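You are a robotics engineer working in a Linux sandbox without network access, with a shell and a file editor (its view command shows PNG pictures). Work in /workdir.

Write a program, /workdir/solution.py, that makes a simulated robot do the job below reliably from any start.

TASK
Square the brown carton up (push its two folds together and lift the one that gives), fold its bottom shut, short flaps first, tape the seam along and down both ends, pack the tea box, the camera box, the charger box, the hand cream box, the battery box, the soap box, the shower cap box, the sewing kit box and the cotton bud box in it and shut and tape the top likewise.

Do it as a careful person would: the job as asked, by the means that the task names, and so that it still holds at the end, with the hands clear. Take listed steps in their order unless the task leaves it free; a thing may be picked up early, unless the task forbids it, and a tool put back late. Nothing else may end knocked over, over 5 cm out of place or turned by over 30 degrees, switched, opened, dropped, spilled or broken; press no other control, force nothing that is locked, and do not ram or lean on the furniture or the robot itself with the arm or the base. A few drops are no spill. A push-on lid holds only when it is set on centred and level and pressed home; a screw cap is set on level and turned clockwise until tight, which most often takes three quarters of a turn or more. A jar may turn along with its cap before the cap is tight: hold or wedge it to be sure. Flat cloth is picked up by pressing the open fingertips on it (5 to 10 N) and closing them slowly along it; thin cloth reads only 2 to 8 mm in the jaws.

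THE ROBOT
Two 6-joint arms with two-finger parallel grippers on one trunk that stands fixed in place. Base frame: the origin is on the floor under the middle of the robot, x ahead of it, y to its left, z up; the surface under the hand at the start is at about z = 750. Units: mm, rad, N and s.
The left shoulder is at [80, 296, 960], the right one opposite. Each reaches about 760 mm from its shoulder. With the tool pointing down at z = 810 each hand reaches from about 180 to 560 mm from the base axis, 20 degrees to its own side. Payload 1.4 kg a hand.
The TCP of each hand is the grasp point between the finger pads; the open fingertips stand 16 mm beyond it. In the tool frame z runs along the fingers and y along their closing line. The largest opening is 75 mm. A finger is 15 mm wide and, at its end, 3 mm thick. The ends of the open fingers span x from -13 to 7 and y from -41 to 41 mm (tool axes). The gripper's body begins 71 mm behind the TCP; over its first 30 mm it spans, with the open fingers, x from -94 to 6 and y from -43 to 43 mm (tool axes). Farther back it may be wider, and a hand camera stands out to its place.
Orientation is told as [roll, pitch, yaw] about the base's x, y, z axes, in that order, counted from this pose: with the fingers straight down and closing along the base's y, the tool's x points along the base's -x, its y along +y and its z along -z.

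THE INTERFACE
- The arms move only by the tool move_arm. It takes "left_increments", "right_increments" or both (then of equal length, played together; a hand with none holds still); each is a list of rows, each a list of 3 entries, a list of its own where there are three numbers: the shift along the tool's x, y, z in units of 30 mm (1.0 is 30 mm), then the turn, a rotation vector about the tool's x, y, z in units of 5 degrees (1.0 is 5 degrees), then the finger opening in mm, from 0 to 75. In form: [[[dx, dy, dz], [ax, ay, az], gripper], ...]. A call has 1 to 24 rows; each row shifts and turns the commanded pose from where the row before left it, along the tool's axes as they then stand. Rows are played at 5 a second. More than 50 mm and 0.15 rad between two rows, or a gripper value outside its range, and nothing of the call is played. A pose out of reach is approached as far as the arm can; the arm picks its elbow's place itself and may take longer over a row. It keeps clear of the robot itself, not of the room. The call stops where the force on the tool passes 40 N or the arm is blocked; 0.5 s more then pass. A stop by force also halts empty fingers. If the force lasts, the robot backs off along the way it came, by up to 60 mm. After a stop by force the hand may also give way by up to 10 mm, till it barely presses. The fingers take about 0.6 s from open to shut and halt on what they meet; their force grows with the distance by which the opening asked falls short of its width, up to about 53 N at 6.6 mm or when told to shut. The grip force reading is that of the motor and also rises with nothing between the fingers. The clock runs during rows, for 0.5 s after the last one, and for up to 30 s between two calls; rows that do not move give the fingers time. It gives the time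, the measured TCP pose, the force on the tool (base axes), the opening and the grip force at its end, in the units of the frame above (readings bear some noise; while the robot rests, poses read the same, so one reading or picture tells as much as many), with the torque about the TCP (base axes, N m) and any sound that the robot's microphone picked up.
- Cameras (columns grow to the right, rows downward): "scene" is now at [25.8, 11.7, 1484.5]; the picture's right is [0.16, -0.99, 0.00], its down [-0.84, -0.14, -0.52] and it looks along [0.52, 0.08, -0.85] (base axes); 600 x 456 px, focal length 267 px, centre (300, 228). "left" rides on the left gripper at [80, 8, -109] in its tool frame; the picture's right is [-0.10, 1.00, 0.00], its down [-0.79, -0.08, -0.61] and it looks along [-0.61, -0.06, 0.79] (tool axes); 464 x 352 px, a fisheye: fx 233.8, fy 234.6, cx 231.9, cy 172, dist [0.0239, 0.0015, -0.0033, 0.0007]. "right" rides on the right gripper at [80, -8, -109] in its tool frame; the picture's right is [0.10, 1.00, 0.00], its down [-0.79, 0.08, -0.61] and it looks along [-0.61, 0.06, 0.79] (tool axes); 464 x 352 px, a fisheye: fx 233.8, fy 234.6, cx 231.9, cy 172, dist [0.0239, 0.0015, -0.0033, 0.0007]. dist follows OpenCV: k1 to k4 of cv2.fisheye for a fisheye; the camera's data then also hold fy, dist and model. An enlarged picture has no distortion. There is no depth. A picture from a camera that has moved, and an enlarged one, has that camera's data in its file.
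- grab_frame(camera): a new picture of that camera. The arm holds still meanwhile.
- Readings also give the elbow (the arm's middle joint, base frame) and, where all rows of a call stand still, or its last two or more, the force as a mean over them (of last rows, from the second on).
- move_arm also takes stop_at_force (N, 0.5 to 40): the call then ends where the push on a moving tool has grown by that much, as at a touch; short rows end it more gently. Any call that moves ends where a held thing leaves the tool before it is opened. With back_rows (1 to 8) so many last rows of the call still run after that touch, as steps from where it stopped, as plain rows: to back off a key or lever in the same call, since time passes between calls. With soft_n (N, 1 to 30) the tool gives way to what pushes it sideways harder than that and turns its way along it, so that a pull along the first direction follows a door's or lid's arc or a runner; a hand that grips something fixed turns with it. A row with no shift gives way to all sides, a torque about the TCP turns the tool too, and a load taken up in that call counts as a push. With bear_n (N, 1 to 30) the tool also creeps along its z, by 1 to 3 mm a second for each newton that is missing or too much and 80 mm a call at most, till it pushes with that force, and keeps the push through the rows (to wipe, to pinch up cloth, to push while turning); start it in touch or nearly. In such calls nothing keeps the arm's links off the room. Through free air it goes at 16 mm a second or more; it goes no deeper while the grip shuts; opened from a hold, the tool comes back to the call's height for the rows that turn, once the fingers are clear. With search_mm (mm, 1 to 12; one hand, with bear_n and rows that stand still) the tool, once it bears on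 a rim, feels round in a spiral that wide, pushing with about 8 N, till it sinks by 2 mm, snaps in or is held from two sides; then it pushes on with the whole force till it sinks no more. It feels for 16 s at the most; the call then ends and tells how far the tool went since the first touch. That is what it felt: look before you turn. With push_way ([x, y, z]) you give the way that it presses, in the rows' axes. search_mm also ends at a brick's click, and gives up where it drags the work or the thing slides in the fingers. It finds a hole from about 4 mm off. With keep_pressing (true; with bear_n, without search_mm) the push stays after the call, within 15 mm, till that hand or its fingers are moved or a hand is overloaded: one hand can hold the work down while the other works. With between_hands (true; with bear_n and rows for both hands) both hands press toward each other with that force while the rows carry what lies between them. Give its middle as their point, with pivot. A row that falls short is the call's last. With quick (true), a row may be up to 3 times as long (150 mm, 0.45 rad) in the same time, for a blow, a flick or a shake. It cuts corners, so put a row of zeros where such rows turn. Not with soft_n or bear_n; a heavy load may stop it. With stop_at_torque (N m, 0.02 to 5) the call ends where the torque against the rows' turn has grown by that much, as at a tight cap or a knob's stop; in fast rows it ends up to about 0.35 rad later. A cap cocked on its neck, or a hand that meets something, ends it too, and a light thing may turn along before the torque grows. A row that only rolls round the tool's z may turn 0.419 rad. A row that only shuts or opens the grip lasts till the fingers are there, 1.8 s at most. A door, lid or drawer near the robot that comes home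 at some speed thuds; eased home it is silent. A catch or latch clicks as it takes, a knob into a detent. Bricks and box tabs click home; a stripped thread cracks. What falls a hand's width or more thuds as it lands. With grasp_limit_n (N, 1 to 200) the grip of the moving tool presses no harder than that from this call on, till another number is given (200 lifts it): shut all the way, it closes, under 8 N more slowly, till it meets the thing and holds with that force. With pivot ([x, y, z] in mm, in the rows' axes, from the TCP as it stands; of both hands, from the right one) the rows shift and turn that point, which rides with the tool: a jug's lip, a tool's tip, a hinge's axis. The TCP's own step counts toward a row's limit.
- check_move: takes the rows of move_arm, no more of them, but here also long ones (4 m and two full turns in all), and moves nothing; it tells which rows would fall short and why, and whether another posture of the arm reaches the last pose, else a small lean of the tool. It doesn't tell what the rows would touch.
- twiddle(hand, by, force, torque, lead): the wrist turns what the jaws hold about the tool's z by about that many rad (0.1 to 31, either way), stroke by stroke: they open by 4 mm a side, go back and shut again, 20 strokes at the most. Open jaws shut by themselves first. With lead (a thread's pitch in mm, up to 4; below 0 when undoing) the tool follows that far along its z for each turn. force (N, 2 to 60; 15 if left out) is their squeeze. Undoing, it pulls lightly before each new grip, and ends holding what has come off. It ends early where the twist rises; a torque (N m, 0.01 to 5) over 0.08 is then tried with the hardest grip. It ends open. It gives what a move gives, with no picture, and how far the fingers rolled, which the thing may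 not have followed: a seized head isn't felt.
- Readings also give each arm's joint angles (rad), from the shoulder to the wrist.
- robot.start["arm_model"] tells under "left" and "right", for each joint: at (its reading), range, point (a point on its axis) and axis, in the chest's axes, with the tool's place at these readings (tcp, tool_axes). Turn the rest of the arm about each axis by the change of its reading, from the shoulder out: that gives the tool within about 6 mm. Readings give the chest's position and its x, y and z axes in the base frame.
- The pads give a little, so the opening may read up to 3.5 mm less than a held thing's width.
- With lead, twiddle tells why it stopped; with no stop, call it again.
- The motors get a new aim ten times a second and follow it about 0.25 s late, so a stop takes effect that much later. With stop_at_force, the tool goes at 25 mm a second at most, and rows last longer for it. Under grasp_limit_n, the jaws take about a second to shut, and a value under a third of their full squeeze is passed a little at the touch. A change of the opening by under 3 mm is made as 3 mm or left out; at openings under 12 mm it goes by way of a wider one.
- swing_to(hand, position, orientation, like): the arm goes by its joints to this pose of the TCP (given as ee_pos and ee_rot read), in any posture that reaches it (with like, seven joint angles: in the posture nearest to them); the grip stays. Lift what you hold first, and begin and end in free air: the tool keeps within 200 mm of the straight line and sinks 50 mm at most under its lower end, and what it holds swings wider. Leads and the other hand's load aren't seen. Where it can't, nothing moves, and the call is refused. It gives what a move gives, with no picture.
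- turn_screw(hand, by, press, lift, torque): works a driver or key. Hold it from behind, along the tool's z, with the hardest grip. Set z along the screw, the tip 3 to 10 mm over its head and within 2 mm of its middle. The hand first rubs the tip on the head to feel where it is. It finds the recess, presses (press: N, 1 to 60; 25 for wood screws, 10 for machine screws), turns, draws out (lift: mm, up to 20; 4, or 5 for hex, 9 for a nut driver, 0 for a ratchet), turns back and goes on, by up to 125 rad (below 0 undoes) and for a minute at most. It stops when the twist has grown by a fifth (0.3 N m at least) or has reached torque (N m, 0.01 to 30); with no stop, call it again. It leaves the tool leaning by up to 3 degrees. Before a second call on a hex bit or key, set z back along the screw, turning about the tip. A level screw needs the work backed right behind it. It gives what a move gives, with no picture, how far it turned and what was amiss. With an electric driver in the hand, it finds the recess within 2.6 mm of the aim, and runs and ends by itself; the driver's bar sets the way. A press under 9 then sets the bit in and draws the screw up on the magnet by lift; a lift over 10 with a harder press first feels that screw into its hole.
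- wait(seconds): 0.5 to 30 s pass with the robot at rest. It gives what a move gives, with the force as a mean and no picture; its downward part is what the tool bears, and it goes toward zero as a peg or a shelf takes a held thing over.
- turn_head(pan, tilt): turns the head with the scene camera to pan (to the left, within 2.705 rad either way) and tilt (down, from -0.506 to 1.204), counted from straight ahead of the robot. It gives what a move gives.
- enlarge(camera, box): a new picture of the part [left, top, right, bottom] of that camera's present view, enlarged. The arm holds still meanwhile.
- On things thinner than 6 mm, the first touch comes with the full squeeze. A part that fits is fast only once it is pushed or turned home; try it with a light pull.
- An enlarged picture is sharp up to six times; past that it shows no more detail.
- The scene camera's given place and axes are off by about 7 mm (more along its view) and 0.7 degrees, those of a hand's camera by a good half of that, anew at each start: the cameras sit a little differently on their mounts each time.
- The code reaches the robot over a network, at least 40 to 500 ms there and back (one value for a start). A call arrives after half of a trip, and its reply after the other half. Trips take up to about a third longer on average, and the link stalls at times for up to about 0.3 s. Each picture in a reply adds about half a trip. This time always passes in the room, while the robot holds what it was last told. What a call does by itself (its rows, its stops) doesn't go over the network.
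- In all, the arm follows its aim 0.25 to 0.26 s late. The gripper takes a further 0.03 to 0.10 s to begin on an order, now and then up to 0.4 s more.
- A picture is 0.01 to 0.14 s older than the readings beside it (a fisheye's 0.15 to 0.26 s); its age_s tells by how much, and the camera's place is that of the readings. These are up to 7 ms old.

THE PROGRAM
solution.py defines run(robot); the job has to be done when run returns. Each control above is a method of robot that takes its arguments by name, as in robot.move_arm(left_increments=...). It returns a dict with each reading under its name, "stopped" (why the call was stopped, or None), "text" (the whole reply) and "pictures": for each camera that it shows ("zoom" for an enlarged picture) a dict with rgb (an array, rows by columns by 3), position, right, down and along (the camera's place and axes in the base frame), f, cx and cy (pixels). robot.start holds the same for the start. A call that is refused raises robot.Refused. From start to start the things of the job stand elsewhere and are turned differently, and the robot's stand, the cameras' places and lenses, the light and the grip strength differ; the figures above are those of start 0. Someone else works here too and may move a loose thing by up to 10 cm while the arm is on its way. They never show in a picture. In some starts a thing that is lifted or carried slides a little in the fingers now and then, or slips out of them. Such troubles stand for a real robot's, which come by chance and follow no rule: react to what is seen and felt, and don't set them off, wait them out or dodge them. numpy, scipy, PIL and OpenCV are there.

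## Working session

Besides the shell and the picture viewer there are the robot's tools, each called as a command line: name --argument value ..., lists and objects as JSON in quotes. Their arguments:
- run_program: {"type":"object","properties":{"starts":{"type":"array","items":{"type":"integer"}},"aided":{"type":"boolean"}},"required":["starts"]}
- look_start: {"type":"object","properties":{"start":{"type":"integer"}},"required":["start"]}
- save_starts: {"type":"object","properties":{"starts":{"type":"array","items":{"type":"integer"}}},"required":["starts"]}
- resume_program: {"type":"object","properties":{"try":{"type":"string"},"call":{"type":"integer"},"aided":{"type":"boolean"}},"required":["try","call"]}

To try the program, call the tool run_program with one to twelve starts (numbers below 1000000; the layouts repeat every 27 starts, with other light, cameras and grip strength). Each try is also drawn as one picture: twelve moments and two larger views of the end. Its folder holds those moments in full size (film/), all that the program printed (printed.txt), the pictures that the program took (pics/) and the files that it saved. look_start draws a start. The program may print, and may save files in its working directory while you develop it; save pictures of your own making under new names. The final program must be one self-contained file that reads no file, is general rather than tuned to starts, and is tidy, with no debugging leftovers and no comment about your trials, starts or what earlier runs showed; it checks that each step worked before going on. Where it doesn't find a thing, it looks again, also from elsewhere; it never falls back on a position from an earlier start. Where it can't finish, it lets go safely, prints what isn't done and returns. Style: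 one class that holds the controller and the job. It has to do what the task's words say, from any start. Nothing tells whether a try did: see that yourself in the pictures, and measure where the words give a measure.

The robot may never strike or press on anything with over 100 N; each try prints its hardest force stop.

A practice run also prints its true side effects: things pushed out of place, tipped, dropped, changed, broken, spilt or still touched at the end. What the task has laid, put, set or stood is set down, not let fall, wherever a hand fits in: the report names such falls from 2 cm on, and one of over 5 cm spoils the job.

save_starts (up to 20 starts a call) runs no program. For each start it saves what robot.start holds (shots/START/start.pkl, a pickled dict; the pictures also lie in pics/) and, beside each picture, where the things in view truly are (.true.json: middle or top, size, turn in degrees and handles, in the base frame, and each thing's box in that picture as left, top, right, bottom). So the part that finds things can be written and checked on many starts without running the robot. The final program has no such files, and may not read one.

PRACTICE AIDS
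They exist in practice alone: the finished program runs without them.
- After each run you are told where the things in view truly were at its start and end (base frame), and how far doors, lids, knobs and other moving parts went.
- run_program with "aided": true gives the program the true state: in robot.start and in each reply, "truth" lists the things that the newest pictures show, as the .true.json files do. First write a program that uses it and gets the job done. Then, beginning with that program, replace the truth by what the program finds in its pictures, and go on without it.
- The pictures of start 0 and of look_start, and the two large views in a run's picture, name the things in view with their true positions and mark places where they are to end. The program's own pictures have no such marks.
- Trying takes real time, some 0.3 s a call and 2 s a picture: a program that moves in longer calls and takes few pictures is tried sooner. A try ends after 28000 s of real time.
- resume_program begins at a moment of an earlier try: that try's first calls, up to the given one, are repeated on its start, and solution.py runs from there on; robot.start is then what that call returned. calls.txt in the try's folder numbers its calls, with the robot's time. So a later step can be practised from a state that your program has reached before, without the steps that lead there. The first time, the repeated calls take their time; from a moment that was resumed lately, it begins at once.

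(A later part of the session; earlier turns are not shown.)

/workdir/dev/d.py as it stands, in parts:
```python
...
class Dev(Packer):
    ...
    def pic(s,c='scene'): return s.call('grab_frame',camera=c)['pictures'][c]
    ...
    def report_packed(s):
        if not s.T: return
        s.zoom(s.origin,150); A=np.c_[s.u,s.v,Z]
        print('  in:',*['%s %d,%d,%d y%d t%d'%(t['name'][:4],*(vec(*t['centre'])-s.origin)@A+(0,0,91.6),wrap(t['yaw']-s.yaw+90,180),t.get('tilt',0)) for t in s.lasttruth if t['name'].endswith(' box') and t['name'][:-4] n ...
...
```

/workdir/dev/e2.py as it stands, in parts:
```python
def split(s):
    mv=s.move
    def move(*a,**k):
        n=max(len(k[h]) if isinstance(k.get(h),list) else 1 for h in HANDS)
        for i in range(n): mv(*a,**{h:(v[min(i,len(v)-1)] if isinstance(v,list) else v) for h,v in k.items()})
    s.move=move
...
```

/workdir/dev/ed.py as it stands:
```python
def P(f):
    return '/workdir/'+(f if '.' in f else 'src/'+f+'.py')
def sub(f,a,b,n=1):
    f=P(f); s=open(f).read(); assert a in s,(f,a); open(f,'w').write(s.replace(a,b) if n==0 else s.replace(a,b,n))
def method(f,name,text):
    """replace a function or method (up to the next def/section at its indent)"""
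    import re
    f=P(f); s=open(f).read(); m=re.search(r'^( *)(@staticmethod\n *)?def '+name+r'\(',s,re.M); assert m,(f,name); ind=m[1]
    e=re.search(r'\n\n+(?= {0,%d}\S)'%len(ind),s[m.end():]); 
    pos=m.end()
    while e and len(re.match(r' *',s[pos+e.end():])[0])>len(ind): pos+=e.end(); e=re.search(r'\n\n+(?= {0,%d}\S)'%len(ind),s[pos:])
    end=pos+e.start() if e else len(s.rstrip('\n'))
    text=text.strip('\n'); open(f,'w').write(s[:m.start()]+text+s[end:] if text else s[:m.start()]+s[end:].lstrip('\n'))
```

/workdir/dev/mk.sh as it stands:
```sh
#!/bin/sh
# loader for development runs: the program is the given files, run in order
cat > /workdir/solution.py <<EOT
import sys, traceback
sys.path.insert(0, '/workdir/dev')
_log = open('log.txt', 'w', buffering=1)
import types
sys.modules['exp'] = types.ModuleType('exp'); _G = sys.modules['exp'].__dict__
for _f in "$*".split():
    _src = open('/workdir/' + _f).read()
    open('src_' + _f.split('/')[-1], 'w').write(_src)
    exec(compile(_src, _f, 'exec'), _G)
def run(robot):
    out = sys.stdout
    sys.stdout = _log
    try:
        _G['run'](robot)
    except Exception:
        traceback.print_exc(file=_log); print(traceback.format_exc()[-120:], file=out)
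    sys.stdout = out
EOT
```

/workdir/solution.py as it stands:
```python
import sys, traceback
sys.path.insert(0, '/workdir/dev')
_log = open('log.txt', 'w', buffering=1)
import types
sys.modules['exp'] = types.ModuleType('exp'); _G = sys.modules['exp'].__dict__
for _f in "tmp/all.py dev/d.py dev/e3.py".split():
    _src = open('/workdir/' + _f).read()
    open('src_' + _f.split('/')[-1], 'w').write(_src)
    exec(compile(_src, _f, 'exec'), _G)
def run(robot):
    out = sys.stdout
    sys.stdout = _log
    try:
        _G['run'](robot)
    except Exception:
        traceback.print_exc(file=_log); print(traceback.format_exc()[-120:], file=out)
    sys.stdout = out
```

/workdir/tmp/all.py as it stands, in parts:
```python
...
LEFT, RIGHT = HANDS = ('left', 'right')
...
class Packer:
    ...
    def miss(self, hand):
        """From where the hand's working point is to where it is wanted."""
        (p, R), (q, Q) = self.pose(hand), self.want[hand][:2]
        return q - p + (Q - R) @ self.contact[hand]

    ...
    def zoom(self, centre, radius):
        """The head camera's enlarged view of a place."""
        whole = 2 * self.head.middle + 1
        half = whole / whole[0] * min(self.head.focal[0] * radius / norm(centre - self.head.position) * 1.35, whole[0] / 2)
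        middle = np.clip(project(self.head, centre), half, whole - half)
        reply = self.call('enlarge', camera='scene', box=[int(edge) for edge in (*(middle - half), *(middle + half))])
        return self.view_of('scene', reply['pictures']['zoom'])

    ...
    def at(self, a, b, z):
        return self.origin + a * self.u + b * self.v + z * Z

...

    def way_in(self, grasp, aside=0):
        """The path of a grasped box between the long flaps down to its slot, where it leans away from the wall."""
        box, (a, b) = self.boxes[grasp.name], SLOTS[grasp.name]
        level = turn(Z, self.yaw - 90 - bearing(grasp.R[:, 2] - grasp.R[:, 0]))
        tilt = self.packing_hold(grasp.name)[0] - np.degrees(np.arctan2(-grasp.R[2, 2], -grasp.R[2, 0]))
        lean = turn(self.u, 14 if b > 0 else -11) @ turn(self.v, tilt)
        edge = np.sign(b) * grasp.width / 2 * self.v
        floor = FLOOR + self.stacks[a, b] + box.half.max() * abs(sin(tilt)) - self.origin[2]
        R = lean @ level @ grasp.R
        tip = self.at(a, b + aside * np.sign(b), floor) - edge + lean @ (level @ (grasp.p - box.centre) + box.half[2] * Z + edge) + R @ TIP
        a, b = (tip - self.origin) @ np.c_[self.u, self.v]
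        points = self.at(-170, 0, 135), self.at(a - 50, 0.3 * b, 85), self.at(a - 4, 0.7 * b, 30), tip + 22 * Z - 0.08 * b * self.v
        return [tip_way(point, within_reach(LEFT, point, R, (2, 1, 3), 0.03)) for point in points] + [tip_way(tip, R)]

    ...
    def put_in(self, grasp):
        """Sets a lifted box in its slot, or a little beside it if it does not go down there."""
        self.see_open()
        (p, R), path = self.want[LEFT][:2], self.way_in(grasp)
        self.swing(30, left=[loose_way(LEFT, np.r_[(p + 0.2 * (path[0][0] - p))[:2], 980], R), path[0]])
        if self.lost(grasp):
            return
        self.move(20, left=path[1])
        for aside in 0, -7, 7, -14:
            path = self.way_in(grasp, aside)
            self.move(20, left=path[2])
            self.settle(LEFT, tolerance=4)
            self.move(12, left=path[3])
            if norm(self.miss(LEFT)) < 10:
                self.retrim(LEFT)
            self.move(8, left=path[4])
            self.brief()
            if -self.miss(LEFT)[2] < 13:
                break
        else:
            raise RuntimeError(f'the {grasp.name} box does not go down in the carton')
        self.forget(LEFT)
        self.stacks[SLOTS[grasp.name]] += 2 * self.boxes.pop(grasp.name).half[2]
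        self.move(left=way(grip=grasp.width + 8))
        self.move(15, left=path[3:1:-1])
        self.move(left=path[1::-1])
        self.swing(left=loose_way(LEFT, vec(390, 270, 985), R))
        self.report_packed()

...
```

```bash
cd /workdir && python3 - <<'EOF'
import sys; sys.path.insert(0,'dev')
from ed import *
sub('f_pack','self.at(a - 50, 0.3 * b, 85)','self.at(0.7 * a - 42, 0.3 * b, 95 - a / 4)')
sub('f_pack','self.at(-170, 0, 135)','self.at(-170, 0, 140)')
sub('f_pack','(path[0][0] - p))[:2], 980]','(path[0][0] - p))[:2], 995]')
EOF
cat > dev/e3.py <<'EOF'
STOP='packed'
_b=Dev.brief
def brief(s,h=None):
    _b(s,h)
    if not h and s.miss(LEFT)[2]<-12: s.pic('left'); s.zoom(s.origin,110); s.report_packed()
Dev.brief=brief
EOF
python3 dry.py 1 2>&1 | tail -1; dev/mk.sh tmp/all.py dev/d.py dev/e1.py dev/e3.py; grep splayed runs/151_start1035/log.txt
```

```text
TypeError: catching classes that do not inherit from BaseException is not allowed
--ck 310 splayed t 549.6
```

```bash
cd /workdir && dev/mk.sh tmp/all.py dev/d.py dev/e1.py; python3 dry.py 1 2>&1 | tail -4 | cut -c1-250; dev/mk.sh tmp/all.py dev/d.py dev/e1.py dev/e3.py
```

```text
  near fold_front_flap 1509 right -1 body fflap
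tea:l0 cam:l0 cha:l14 cha:l0   lean way_in 2076 left [ -6. -12.  -0.]
han:l5 bat:l1 bat:l3 soa:l6 sho:l3 sho:l1 sew:l3 sew:l1 cot:l3 cot:l1 The carton is packed and taped.
dry ok
```

resume_program --try "151_start1035" --call 310 --aided true

```text
start 1035: the program ran to its end; ended at 1003 s after 313 calls; force stops 0; side effects: none; picture: runs/153_start1035/film.png
truly, at the start (base frame, mm): brown carton middle [420.0, -10.0, 752.0], turned -90.0 degrees; tea box middle [588.0, 198.0, 773.0], turned -50.0 degrees; brown carton inside top [375.0, -10.0, 838.0], turned -90.0 degrees; camera box middle [323.0, 307.0, 772.0], turned -158.0 degrees; charger box middle [486.0, 357.0, 767.0], turned -8.0 degrees; hand cream box middle [483.0, 153.0, 768.0], turned -87.0 degrees; battery box middle [618.0, 22.0, 764.0], turned -6.0 degrees; soap box middle [413.0, 247.0, 762.0], turned -106.0 degrees; shower cap box middle [615.0, 120.0, 762.0], turned 176.0 degrees; sewing kit box middle [577.0, 310.0, 760.0], turned -114.0 degrees; cotton bud box middle [613.0, -201.0, 761.0], turned -121.0 degrees; brown carton back bottom flap middle [326.0, -180.0, 762.0], turned to 0.0 degrees (shut 90.0, open 0.0); brown carton front bottom flap middle [326.0, -10.0, 752.0], turned to 0.0 degrees (shut 90.0, open 0.0); brown carton back wall middle [420.0, -180.0, 762.0], turned to 178.0 degrees (shut 90.0, open 0.0); brown carton left bottom flap middle [330.0, 25.0, 759.0], turned to 0.0 degrees (shut 90.0, open 0.0); brown carton left wall middle [420.0, 25.0, 759.0], turned to 2.0 degrees (shut 90.0, open 0.0)
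truly, at the end (base frame, mm): brown carton middle [494.0, -23.0, 803.0], turned -91.0 degrees; tea box middle [439.0, 33.0, 780.0], turned -88.0 degrees; camera box middle [446.0, -52.0, 779.0], turned 90.0 degrees; charger box middle [374.0, -44.0, 773.0], turned -91.0 degrees; battery box middle [437.0, 28.0, 817.0], turned -89.0 degrees; shower cap box middle [441.0, -53.0, 814.0], turned 92.0 degrees; sewing kit box middle [373.0, -50.0, 800.0], turned 91.0 degrees; cotton bud box middle [374.0, -59.0, 822.0], turned 91.0 degrees; brown carton right top flap middle [406.0, -172.0, 884.0], turned to -36.7 degrees (shut 90.0, open 0.0); brown carton left top flap middle [409.0, 124.0, 884.0], turned to -36.5 degrees (shut 90.0, open 0.0); brown carton right wall middle [405.0, -146.0, 803.0], turned to 87.8 degrees (shut 90.0, open 0.0); brown carton back top flap middle [320.0, -25.0, 896.0], turned to -0.0 degrees (shut 90.0, open 0.0); brown carton left wall middle [410.0, 98.0, 803.0], turned to 87.8 degrees (shut 90.0, open 0.0); blue tape gun middle [456.0, -554.0, 779.0], turned 31.0 degrees; brown carton right bottom flap middle [405.0, -103.0, 756.0], turned to 89.7 degrees (shut 90.0, open 0.0); brown carton front top flap middle [495.0, -23.0, 897.0], turned to -1.2 degrees (shut 90.0, open 0.0)
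truly, parts that move: brown carton back bottom flap turns from 90 (shut) to 0 (open) degrees: 0 at the start, -0.1 to 90.3 on the way, 89.9 at the end; brown carton front bottom flap turns from 90 (shut) to 0 (open) degrees: 0 at the start, -1.5 to 89.8 on the way, 89.8 at the end; brown carton back wall turns from 90 (shut) to 0 (open) degrees: 178 at the start, 57.1 to 178 on the way, 92.2 at the end; brown carton left bottom flap turns from 90 (shut) to 0 (open) degrees: 0 at the start, -2.6 to 102.8 on the way, 89.7 at the end; brown carton left wall turns from 90 (shut) to 0 (open) degrees: 2 at the start, 2 to 94.7 on the way, 87.8 at the end; brown carton back top flap turns from 90 (shut) to 0 (open) degrees: 0 at the start, 0 to 1.2 on the way, -0 at the end; brown carton left top flap turns from 90 (shut) to 0 (open) degrees: 0 at the start, -39.7 to 1.7 on the way, -36.5 at the end; brown carton front top flap turns from 90 (shut) to 0 (open) degrees: 0 at the start, -1.3 to 0.8 on the way, -1.2 at the end
py", line 25, in attempt
  File "tmp/all.py", line 2188, in attempt
  File "dev/e1.py", line 11, in g
SystemError: stop
```

```bash
cd /workdir && grep -v "^ *err" $(ls -dt runs/*/ | head -1)/log.txt | sed 's/  */ /g' | cut -c1-200 | head -60
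```

```text
316 carton 406 -24 0 90 -34 -36 0 -2 S q=0.86 err=[-4. -0.] 1.2 sh-2 lt-37 rt-37
319 tea l grasp c=11 pitch=66 at=[586. 203. 773.] d=[-1. -2. -1.],1 sc=2.6 true=[-3. -1. -1.],-1 tilt=90
333 tea l grasp c=0 pitch=89 at=[386. 364. 773.] d=[ 1. 3. -3.],1 sc=2.6 true=[-4. 2. -3.],-0 tilt=90
340 carton 405 -25 0 90 -35 -36 1 -2 S q=0.85 err=[-5. -1.] 1.5 sh-2 lb90 lt-37 rt-37
l tip=[-41. 30. -62.] err=[-2. 1. 3.] op=60.8 
 in: | tea -57,33,24 y-1 t90
354 camer l grasp c=5 pitch=80 at=[319. 308. 773.] d=[ 2. -0. -2.],-0 sc=1.6 true=[-2. 0. -2.],-1 tilt=0
361 carton 405 -25 0 90 -35 -35 1 -3 S q=0.86 err=[-5. -1.] 1.7 sh-2 lb90 lt-37 rt-37
l tip=[ 29. 33. -58.] err=[-0. 1. 5.] op=49.1 
 in: | tea -57,33,24 y-1 t90 | came 28,42,22 y-1 t6
376 charg l grasp c=0 pitch=80 at=[482. 359. 767.] d=[15. -3. 3.],0 sc=1.1 true=[11. -1. 3.],-0 tilt=0
383 carton 407 -25 0 90 -35 -36 0 -2 S q=0.85 err=[-3. -1.] 1.4 sh-2 lb90 lt-37 rt-37
l tip=[ 33. -35. -64.] err=[1. 1. 3.] op=47.4 
 in: | tea -57,31,24 y-1 t90 | came 28,41,22 y-2 t6 | char 17,-32,17 y0 t4
396 hand l grasp c=6 pitch=87 at=[484. 463. 768.] d=[-2. -3. 1.],-2 sc=1.6 true=[-6. -1. 1.],-1 tilt=0
403 carton 405 -25 0 90 -35 -35 0 -3 S q=0.85 err=[-5. -1.] 1.6 sh-2 lt-37 rt-37
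l tip=[-41. -38. -49.] err=[-6. 3. 19.] op=35.0 
 in: | tea -57,32,24 y-1 t90 | came 28,42,23 y-2 t6 | char 16,-31,16 y0 t4
l tip=[-39. -31. -52.] err=[-4. 3. 17.] op=35.0 
 in: | tea -57,32,24 y-1 t90 | came 28,42,23 y-2 t6 | char 16,-31,16 y0 t4
l tip=[-38. -46. -52.] err=[-3. 3. 17.] op=35.0 
 in: | tea -57,32,24 y-1 t90 | came 29,42,23 y-2 t6 | char 16,-31,16 y0 t4
l tip=[-36. -26. -52.] err=[-1. 1. 17.] op=35.0 
 in: | tea -57,35,23 y0 t90 | came 29,42,22 y-2 t6 | char 17,-31,16 y0 t4
TROUBLE 433 pack:2156 put_in:2134
Trouble: the hand cream box does not go down in the carton
447 carton 403 -25 1 90 -36 -34 5 -4 S q=0.89 err=[-6. -1.] 1.9 sh-2 lt-37 rt-37
453 carton 402 -26 1 90 -36 -34 6 -5 S q=0.84 err=[-7. -2.] 2.0 sh-2 lt-37 rt-37
456 hand l grasp c=4 pitch=89 at=[482. 460. 768.] d=[21. 7. 4.],-0 sc=1.6 true=[-5. 1. 4.],-0 tilt=0
459 hand l grasp c=12 pitch=83 at=[503. 466. 768.] d=[-1. 0. 1.],0 sc=1.6 true=[-7. 2. 1.],-0 tilt=0
466 carton 403 -26 1 90 -36 -34 5 -4 S q=0.87 err=[-7. -2.] 2.0 sh-2 lt-37 rt-37
l tip=[-43. -39. -55.] err=[-9. 3. 12.] op=35.0 
 in: | tea -58,37,23 y1 t90 | came 28,44,22 y-2 t6 | char 17,-30,15 y-1 t4
 in: | tea -58,37,23 y1 t90 | came 28,44,22 y-2 t6 | char 17,-30,15 y-1 t4 | hand -50,-35,32 y7 t30
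483 batte l grasp c=0 pitch=89 at=[353. 445. 764.] d=[-1. 0. -2.],-1 sc=2.3 true=[-6. 2. -2.],-0 tilt=0
490 carton 403 -25 1 90 -36 -35 5 -3 S q=0.87 err=[-6. -1.] 1.8 sh-2 lt-37 rt-37
l tip=[-40. 32. -33.] err=[-0. -1. 3.] op=44.8 
 in: | tea -58,37,23 y1 t90 | came 28,44,22 y-2 t6 | char 18,-30,16 y-1 t4 | hand -49,-34,33 y7 t29 | batt -53,35,60 y0 t0
504 soap l grasp c=5 pitch=66 at=[409. 248. 762.] d=[-1. -1. -1.],-0 sc=1.2 true=[-5. -1. -1.],0 tilt=0
519 soap l grasp c=2 pitch=89 at=[482. 460. 762.] d=[-1. 0. 2.],-0 sc=1.5 true=[-4. 0. 2.],-0 tilt=0
527 carton 404 -26 1 90 -36 -35 4 -3 S q=0.87 err=[-5. -2.] 1.8 sh-2 lt-37 rt-37
l tip=[-43. -38. -27.] err=[-6. 4. 18.] op=43.8 
 in: | tea -58,36,24 y1 t90 | came 28,43,22 y-2 t6 | char 18,-31,16 y-1 t4 | hand -49,-36,32 y5 t27 | batt -53,33,61 y0 t0
l tip=[-37. -32. -26.] err=[ 0. 3. 18.] op=43.8 
 in: | tea -58,36,24 y1 t90 | came 28,43,22 y-2 t6 | char 19,-31,16 y-1 t4 | hand -51,-37,32 y3 t26 | batt -53,33,60 y0 t0
l tip=[-40. -50. -44.] err=[-3. -0. 0.] op=43.9 
 in: | tea -58,35,24 y1 t90 | came 27,42,22 y-2 t6 | char 19,-32,16 y0 t4 | hand -50,-39,18 y1 t0 | batt -53,33,60 y0 t0 | soap -50,-43,48 y1 t0
554 showe l grasp c=0 pitch=80 at=[499. 254. 762.] d=[-0. -0. -3.],0 sc=1.8 true=[-3. 0. -3.],-0 tilt=0
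561 carton 401 -26 1 90 -36 -34 4 -3 S q=0.86 err=[-7. -2.] 2.1 sh-2 lb90 lt-36 rt-37
l tip=[ 31. 39. -37.] err=[2. 2. 4.] op=41.2 
 in: | tea -58,38,23 y1 t90 | came 26,44,21 y0 t6 | char 18,-29,15 y0 t4 | hand -50,-36,17 y1 t0 | batt -53,36,59 y0 t0 | soap -50,-40,47 y1 t0 | show 27,39,56 y1 t6
574 sewin l grasp c=2 pitch=80 at=[574. 311. 760.] d=[ 0. 1. -3.],0 sc=2.4 true=[-3. 2. -3.],-0 tilt=0
584 carton 404 -25 1 90 -35 -35 3 -2 S q=0.84 err=[-5. -1.] 1.8 sh-2 lb90 lt-36 rt-37
l tip=[ 31. -37. -50.] err=[2. 2. 3.] op=39.0 
 in: | tea -57,35,23 y1 t90 | came 27,42,22 y0 t5 | char 18,-29,16 y-1 t4 | hand -49,-39,18 y1 t0 | batt -52,33,60 y0 t0 | soap -49,-43,48 y1 t0 | show 28,37,57 y1 t5 | sewi 29,-29,44 y0 t4
599 cotto l grasp c=6 pitch=76 at=[581. 414. 761.] d=[-3. -2. -1.],-0 sc=1.8 true=[-5. -1. -1.],-1 tilt=0
610 carton 404 -25 0 90 -35 -35 2 -2 S q=0.85 err=[-5. -1.] 1.7 sh-2 lt-36 rt-37
l tip=[ 32. -37. -27.] err=[0. 2. 1.] op=39.1 
 in: | tea -57,35,23 y1 t90 | came 27,41,22 y0 t5 | char 18,-30,16 y-1 t4 | hand -49,-39,18 y1 t0 | batt -52,33,60 y0 t0 | soap -49,-43,48 y1 t0 | show 28,36,57 y1 t5 | sewi 24,-31,43 y0 t4 | cott 33,
623 carton 404 -24 0 90 -35 -35 0 -1 S q=0.87 err=[-4. -0.] 1.5 sh-2 lt-36 rt-37
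```

```bash
cd /workdir && python3 - <<'EOF'
import sys; sys.path.insert(0,'dev')
from ed import *
sub('f_pack','def way_in(self, grasp, aside=0):','def way_in(self, grasp, outward=(0, 0)):')
sub('f_pack','tip = self.at(a, b + aside * np.sign(b), floor) - edge + lean @ (level @ (grasp.p - box.centre) + box.half[2] * Z + edge) + R @ TIP',
 'slot = self.at(*(a, b) + np.sign((a, b)) * outward, floor)\n        tip = slot - edge + lean @ (level @ (grasp.p - box.centre) + box.half[2] * Z + edge) + R @ TIP')
sub('f_pack','''        for aside in 0, -7, 7, -14:
            path = self.way_in(grasp, aside)''','''        for outward in (0, 0), (9, -6), (10, 7), (16, 0), (0, -14):
            path = self.way_in(grasp, outward)''')
sub('f_pack','-self.miss(LEFT)[2] < 13','-self.miss(LEFT)[2] < 11')
EOF
cat > ends2.sh <<'EOF'
#!/bin/sh
cd /workdir; python3 - $1 <<'EOT'
import glob,sys,cv2,numpy as np
ims=[]
for d in sorted(glob.glob(f'runs/{sys.argv[1]}_*')):
    for h in 'left','right':
        i=cv2.imread(max(glob.glob(f'{d}/pics/*_{h}.png'),key=lambda f:int(f.split('/')[-1].split('_')[0])))[0:200,110:350]
        i=(255*(i/255.)**.7).astype(np.uint8); cv2.putText(i,d[-4:]+h[0],(2,12),0,.45,(0,255,255)); ims.append(i)
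ims+=[ims[0]*0]*(-len(ims)%6); cv2.imwrite('tmp/a.png',np.vstack([np.hstack(ims[i:i+6]) for i in range(0,len(ims),6)]))
EOT
EOF
chmod +x ends2.sh; ./ends2.sh 151
```

```text
(no output)
```

View /workdir/tmp/a.png

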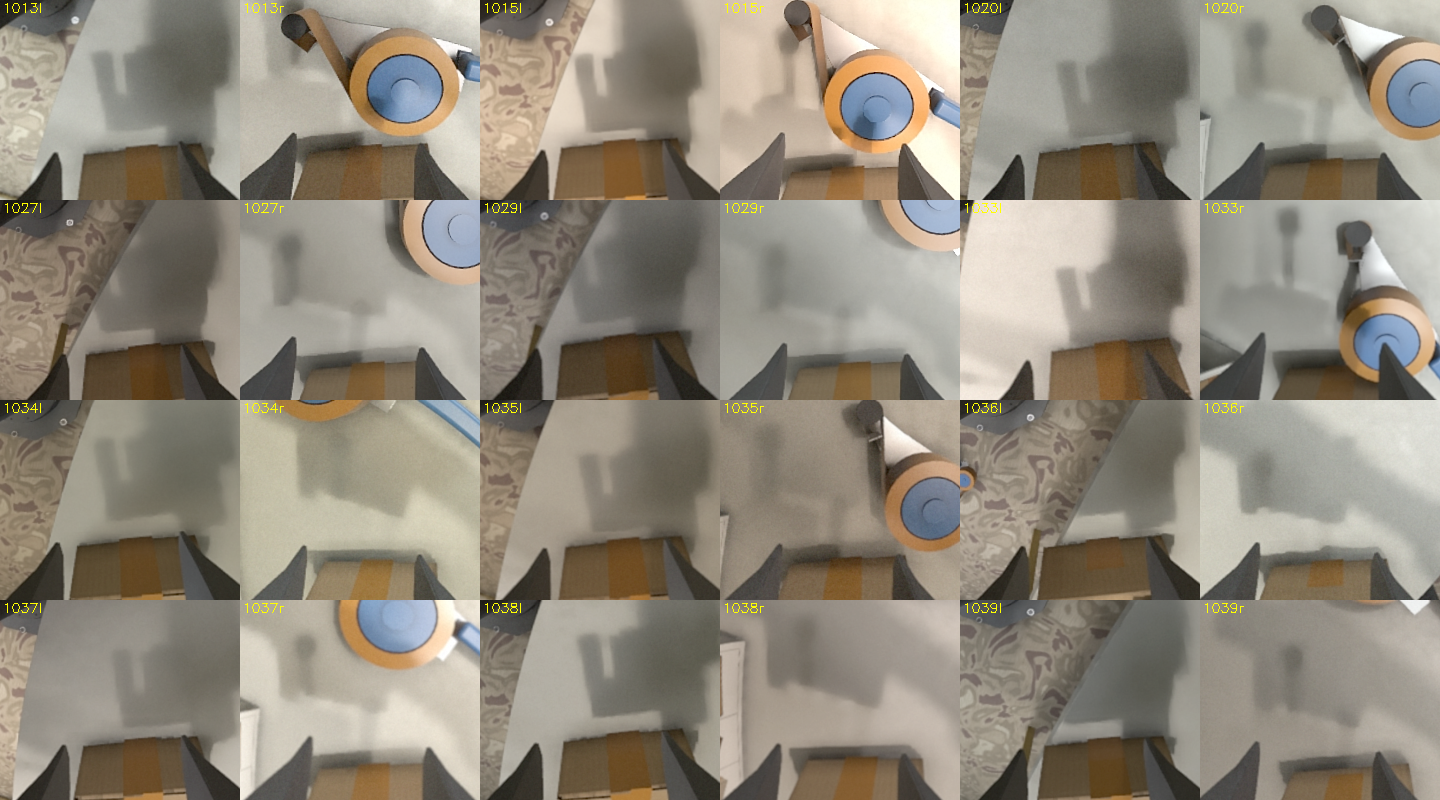

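```bash
cd /workdir; ls -d runs/*start4 runs/*start31 runs/*start1003 shots/4 shots/31 2>/dev/null; cat src/e_boxes.py | sed -n 1,200p
```

```text
runs/119_start1003
runs/143_start4
shots/31
shots/4

    # ---------------------------------------------------------------- choosing grasps

    def obstacles(self, name):
        return {other: block for other, block in {**self.boxes, **self.fixtures}.items() if other != name}

    def awkwardness(self, hand, name, p, R, opening):
        """A cost for each of many poses by reach and clearance, and the thing that is nearest to the hand."""
        margin = np.minimum(inverse(hand, p, R)[1], inverse(hand, p + LIFT * Z, R)[1])
        cost = 100 * np.maximum(0.15 - margin, 0) + 1000 * (margin < 0.03)
        nearest, within = np.full(len(p), '', object), margin >= 0.03
        p, R = p[within], R[within]
        points = p[:, None] + np.concatenate(hand_parts(opening)) @ R.transpose(0, 2, 1)
        camera, obstacles = points[:, -8:], self.obstacles(name)
        gaps = np.array([gap(block, points).min(1) for block in obstacles.values()])
        room = np.minimum(gap(self.fixtures['wall'], points).min(1),
                          gap(self.fixtures['lever'], np.linspace(arm_base(hand), p - R @ WRIST, 12)).min(0) - 45)
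        cost[within] += (2 * np.maximum(14 - gaps.min(0), 0) + 3 * np.maximum(TABLE + 12 - camera[..., 2].min(1), 0)
                         + 5 * np.maximum(((190, 882) - points[..., ::2]).min(2).max(1), 0) + 8 * np.maximum(15 - room, 0))
        nearest[within] = np.array(list(obstacles))[gaps.argmin(0)]
        return cost, nearest

    def grasp_poses(self, name, across, options):
        """Tool poses across one of a box's sides for rows of (flip, skew, pitch, offset, depth)."""
        box, (flip, skew, pitch, offset, depth) = self.boxes[name], options.T
        along = box.yaw + 90 * (1 - across) + flip
        R = tool_axes(heading(along + skew) * cos(pitch)[:, None] - np.outer(sin(pitch), Z), -heading(along + skew))
        tip = box.centre + np.outer(box.half[2] - depth + 6 * cos(pitch), Z) + heading(along) * (8 * cos(pitch) + offset)[:, None]
        return tip - R @ TIP, R

    def best_of(self, hand, name, across, options, dislike):
        (p, R), width = self.grasp_poses(name, across, options), 2 * self.boxes[name].half[across]
        opening = min(75, width + 22)
        cost, nearest = self.awkwardness(hand, name, p, R, opening)
        best = np.argmin(cost + dislike)
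        return Grasp((cost + dislike)[best], hand, name, p[best], R[best], opening, width, nearest[best])

    def best_grasp(self, hand, name):
        half, grasps = self.boxes[name].half, []
        flip, skew, pitch, off, raised = grid((0, 180), (-16, -8, 0, 8, 16), (95, 85, 75, 66, 58, 52, 46, 42),
                                              (0, 0.4, 0.8), (0, 6)).T
        for across in (0, 1):
            options = np.c_[flip, skew, pitch, off * (6 - half[1 - across]), min(26, 2 * half[2] - 4) - raised]
            dislike = (0.1 * np.abs(pitch - 78) + 0.4 * np.abs(skew) + 10 * off ** 2 + 0.6 * raised
                       + 1.2 * np.maximum(2 * half[across] / cos(skew) + 15 * np.abs(sin(skew)) - 54, 0))
            grasps.append(self.best_of(hand, name, across, options, dislike))
        return min(grasps)

    def pull_shift(self, hand, name):
        out = (self.boxes[name].centre - arm_base(hand)) * (1, 1, 0)
        return -unit(out) * np.clip(norm(out) - 650, 35, 70)

    def best_pull(self, hand, name):
        """For a box too far to grasp: the upper finger's pad on its top, the lower finger before it."""
        box = self.boxes[name]
        pitch, swing, roll, off, aside = grid((36, 40, 44, 48, 52, 56), (-14, 0, 14), (-90, 90), np.arange(0, 29, 3),
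                                              np.arange(-16, 17, 4)).T
        azimuth = bearing(box.centre - arm_base(hand)) + swing
        R = tool_axes(heading(azimuth) * cos(pitch)[:, None] - np.outer(sin(pitch), Z), -Z) @ turn(Z, roll)
        tip = box.centre + box.half[2] * Z - heading(azimuth) * off[:, None] + heading(azimuth + 90) * aside[:, None]
        opening = np.minimum((2 * box.half[2] - 4) / cos(pitch) - 3, 60)
        down = -R[..., 1] * np.sign(R[:, 2:, 1]) * opening[:, None]
        inset = (box.half - np.abs((tip - box.centre) @ turn(Z, box.yaw)))[:, :2].min(1)
        room = np.minimum(gap(box, tip + down + 5 * R[..., 0]), gap(box, tip + down - 5 * R[..., 0]))
        pulled = corners(box, (-1, 0, 1), (-1, 0, 1), (-0.8,)) + self.pull_shift(hand, name)
        blocked = min(gap(block, pulled).min() for block in self.obstacles(name).values()) < -3
        cost = 12 + 14 * blocked + 2 * np.maximum(box.half[2] + 3 - inset, 0) + 3 * np.maximum(4 - room, 0) + 0.2 * np.abs(aside)
        p, good = tip + down / 2 - R @ TIP, np.argsort(cost + 1000 * (inverse(hand, tip - R @ TIP, R)[1] < 0.03))[:300]
        extra, nearest = self.awkwardness(hand, name, p[good], R[good], 40)
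        best = np.argmin(cost[good] + extra)
        i = good[best]
        return Grasp(cost[i] + extra[best], hand, name, p[i], R[i], opening[i], 0, nearest[best])

    def best_place(self, grasp, spots, dislike, need=6):
        """Which of the spots to set a grasped box on: the cost, the box's centre and the turn that it gets.

        need is the most that it costs if the box is awkward to take from there for packing."""
        def cost_of(p, R):
            return self.awkwardness(grasp.hand, grasp.name, centre + Q @ (p - box.centre), Q @ R, grasp.opening)[0]

        box, others = self.boxes[grasp.name], self.obstacles(grasp.name).values()
        crowding = np.maximum(box.half[:2].min() + 30 - np.min([gap(block, spots + 15 * Z) for block in others], 0), 0)
        index, swing = grid(np.argsort(dislike + crowding)[:150], np.arange(-60, 61, 15)).T
        index = index.astype(int)
        centre = spots[index] + box.half[2] * Z
        angle = bearing((centre - arm_base(grasp.hand)).T) + swing - bearing(grasp.R[:, 2] - grasp.R[:, 0])
        Q = turn(Z, angle)
        outline = centre[:, None] + (grid((-1, 0, 1), (-1, 0, 1), (-0.2,)) * box.half) @ turn(Z, -box.yaw - angle)
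        room = np.min([gap(block, outline).min(1) for block in others], 0)
        cost = cost_of(grasp.p, grasp.R) + 1.2 * np.maximum(30 - room, 0) + 1000 * (room < 5) + 0.04 * np.abs(swing) + dislike[index]
        if grasp.hand == LEFT:
            poses = self.grasp_poses(grasp.name, *self.packing_options(grasp.name, 3))
            cost += np.minimum(np.minimum(*map(cost_of, *poses)), need)
        best = cost.argmin()
        return cost[best], centre[best], angle[best]

    # ---------------------------------------------------------------- clearing the work area

    def stowed(self, centre, margin=0):
        """Whether a box there is clear of the carton's work area and easy for the left hand to reach."""
        return ((centre[..., 1] > self.lane + 205 + margin + 3 * (centre[..., 2] - TABLE))
                & (gap(OPEN_CARTON, centre) > 58 + margin) & (norm((centre - arm_base(LEFT))[..., :2]) < 635 - margin))

    def free_spots(self, name):
        """Places to stow a box on, and how much each is in the way of the work or of reaching other boxes."""
        spots = grid(np.arange(290, 680, 16), np.arange(self.lane + 247, 620, 16), (TABLE,))
        spots = spots[self.stowed(spots + self.boxes[name].half[2] * Z, 13) & (gap(self.table, spots) < -48)
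                      & (gap(self.fixtures['wall'], spots) > 75)]
        dislike = 0.1 * np.maximum(self.lane + 290 - spots[:, 1], 0) - 0.012 * norm(spots - vec(430, 100, TABLE))
        for other, box in self.boxes.items():
            out = box.centre - arm_base(LEFT)
            if other != name and not self.stowed(box.centre) and box.centre[1] > -20 and norm(out[:2]) > 620:
                lane = Block(box.centre - 120 * heading(bearing(out)), bearing(out), vec(120, 35, 100))
                dislike += np.clip(45 - gap(lane, spots), 0, 40)
        return spots, dislike

    def relay_spots(self):
        """Places on the flat carton where the left hand can take a box over, and how far they are for it."""
        spots = np.array([self.at(a, b, 12) for a, b in grid(range(-75, 60, 20), range(-90, 91, 20))])
        return spots, 0.08 * np.abs(norm((spots - arm_base(LEFT))[:, :2]) - 520)

    def next_clearing(self):
        """The easiest next move toward having all boxes stowed; None when they are."""
        options = []
        for name, box in self.boxes.items():
            if not self.stowed(box.centre):
                for hand in HANDS if box.centre[2] - box.half[2] < TABLE + 6 else (LEFT,):
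                    grasp = self.best_grasp(hand, name)
                    options.append(grasp._replace(cost=grasp.cost + 6 * (hand == RIGHT)))
                    if 640 < norm((box.centre - arm_base(hand))[:2]) < 770:
                        options.append(self.best_pull(hand, name))
        options = [grasp._replace(cost=grasp.cost + 12 * self.tried[grasp.hand, grasp.name, grasp.width]) for grasp in options]
        best = min(options, default=None)
        if best and best.cost > 30 and best.nearest in self.boxes and self.stowed(self.boxes[best.nearest].centre):
            blocker = self.best_grasp(LEFT, best.nearest)
            return min(best, blocker._replace(cost=blocker.cost + 25 * self.tried[LEFT, blocker.name, blocker.width]))
        return best

    # ---------------------------------------------------------------- moving boxes

    def limit_grip(self, hand, newtons):
        self.call('move_arm', grasp_limit_n=newtons, **{hand + '_increments': [[[0, 0, 0], [0, 0, 0], self.want[hand][2]]]})

    def aim(self, grasp):
        """Looks at a box from above the grasp. Gives the grasp corrected, or None if the box is elsewhere."""
        hand, box = grasp.hand, self.boxes[grasp.name]
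        p, R = self.want[hand][:2]
        vantage = grasp.p + LIFT * Z - 45 * grasp.R[:, 2] * (1, 1, 0)
        height = 950 if 'carton' in self.fixtures else 875
        self.swing(**{hand: [loose_way(hand, np.r_[p[:2], max(p[2], height)], R),
                             loose_way(hand, np.r_[vantage[:2], height], grasp.R, grasp.opening)]})
        self.move(**{hand: loose_way(hand, vantage, grasp.R)})
        view = self.look(hand)
        seen, score = max((fit_box(view, box._replace(yaw=box.yaw + quarter), (7, 7, 4, 4), 18)
                           for quarter in (0, 90)[:1 + (grasp.name == 'tea')]), key=lambda match: match[1])
        seen = seen._replace(centre=view.position + RANGE * (seen.centre - view.position))
        self.report(grasp, box, seen, score)
        needed = max((0.75 if grasp.name in PALE else 0.95) - 0.1 * self.unseen[grasp.name], 0.5)
        if score < needed or abs(seen.centre[2] - box.centre[2]) > 13:
            self.unseen[grasp.name] += 1
            self.boxes[grasp.name], score = self.spot_box(view, grasp.name)
            if score < 0.9 or norm(self.boxes[grasp.name].centre - box.centre) < 10:
                self.boxes[grasp.name] = box
                self.find_again(grasp.name)
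            return None
        self.unseen[grasp.name] = 0
        self.boxes[grasp.name] = seen._replace(centre=np.r_[seen.centre[:2], box.centre[2]])
        if norm(seen.centre - box.centre) > 22 or abs(seen.yaw - box.yaw) > 12:
            return None
        Q = turn(Z, seen.yaw - box.yaw)
        return grasp._replace(p=seen.centre + Q @ (grasp.p - box.centre), R=Q @ grasp.R)

    def find_again(self, *needed):
        """Takes the hands out of the way and looks for all boxes that are still on the table."""
        self.rise(height=950 if 'carton' in self.fixtures else 865)
        self.find_boxes(*needed)
        if 'flat' in self.fixtures:
            self.see_flat(self.flat.centre, 25)
            for name, box in self.boxes.items():
                ray, raised = self.head.position - box.centre, 12 * (gap(self.flat, box.centre * (1, 1, 0) + TABLE * Z) < 0)
                self.boxes[name] = box._replace(centre=box.centre + ray / ray[2] * (TABLE + raised + box.half[2] - box.centre[2]))

    def holds(self, grasp):
        return abs(self.opening(grasp.hand) - grasp.width + 1) < 6

    def lost(self, grasp):
        """Whether a carried box has slipped out; it is then looked for."""
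        if self.holds(grasp):
            return False
        self.forget(grasp.hand)
        self.move(**{grasp.hand: way(grip=grasp.opening)})
        self.find_again(grasp.name)
        return True

    def lower(self, hand, p, *heights):
        """Takes a hand straight down to a place, by way of heights above it where it is trimmed."""
        for height in heights:
            self.move(15, **{hand: way(p + height * Z)})
            self.retrim(hand)
        self.move(10, **{hand: way(p)})
```

View /workdir/shots/4/pics/000_scene.png

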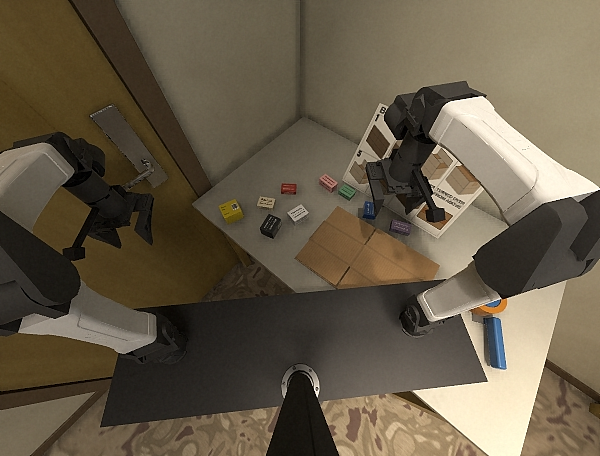

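```bash
cd /workdir && cat dev/mk.sh && dev/mk.sh tmp/all.py dev/d.py dev/e1.py && cat solution.py && wc -l src/*.py && time python3 dry.py 1 2>&1 | tail -15
```

```text
#!/bin/sh
# loader for development runs: the program is the given files, run in order
cat > /workdir/solution.py <<EOT
import sys, traceback
sys.path.insert(0, '/workdir/dev')
_log = open('log.txt', 'w', buffering=1)
import types
sys.modules['exp'] = types.ModuleType('exp'); _G = sys.modules['exp'].__dict__
for _f in "$*".split():
    _src = open('/workdir/' + _f).read()
    open('src_' + _f.split('/')[-1], 'w').write(_src)
    exec(compile(_src, _f, 'exec'), _G)
def run(robot):
    out = sys.stdout
    sys.stdout = _log
    try:
        _G['run'](robot)
    except Exception:
        traceback.print_exc(file=_log); print(traceback.format_exc()[-120:], file=out)
    sys.stdout = out
EOT
import sys, traceback
sys.path.insert(0, '/workdir/dev')
_log = open('log.txt', 'w', buffering=1)
import types
sys.modules['exp'] = types.ModuleType('exp'); _G = sys.modules['exp'].__dict__
for _f in "tmp/all.py dev/d.py dev/e1.py".split():
    _src = open('/workdir/' + _f).read()
    open('src_' + _f.split('/')[-1], 'w').write(_src)
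    exec(compile(_src, _f, 'exec'), _G)
def run(robot):
    out = sys.stdout
    sys.stdout = _log
    try:
        _G['run'](robot)
    except Exception:
        traceback.print_exc(file=_log); print(traceback.format_exc()[-120:], file=out)
    sys.stdout = out
   216 src/a_head.py
   189 src/a_vision.py
   152 src/a_wcarton.py
    47 src/a_xgun.py
   213 src/b_motion.py
   224 src/c_look.py
   723 src/d_job.py
   282 src/e_boxes.py
   118 src/f_pack.py
    53 src/g_run.py
  2217 total
han:l0 soa:l0 sho:l11 bat:rP12 bat:r13 bat:l13 cot:r18 cot:l15   lean drag 1175 left [ -0. -18.   0.]
  near crease 1371 right 0 cam fflap
  near fold_short_flaps 1421 right -2 body rflap
  near fold_short_flaps 1422 right -2 body rflap
  near fold_short_flaps 1423 right -24 wrist rflap
  near fold_back_flap 1472 right -2 body rflap
  near fold_back_flap 1474 right -1 body rflap
  near swivel 1455 right -1 body fflap
  near fold_front_flap 1507 left 0 body fflap
  near fold_front_flap 1509 right -1 body fflap
tea:l0 cam:l0 cha:l14 cha:l0   lean way_in 2077 left [ -6. -12.  -0.]
han:l5 bat:l1 bat:l3 soa:l6 sho:l3 sho:l1 sew:l3 sew:l1 cot:l3 cot:l1 The carton is packed and taped.
dry ok
real	0m15.540s
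user	0m14.482s
sys	0m0.222s
```

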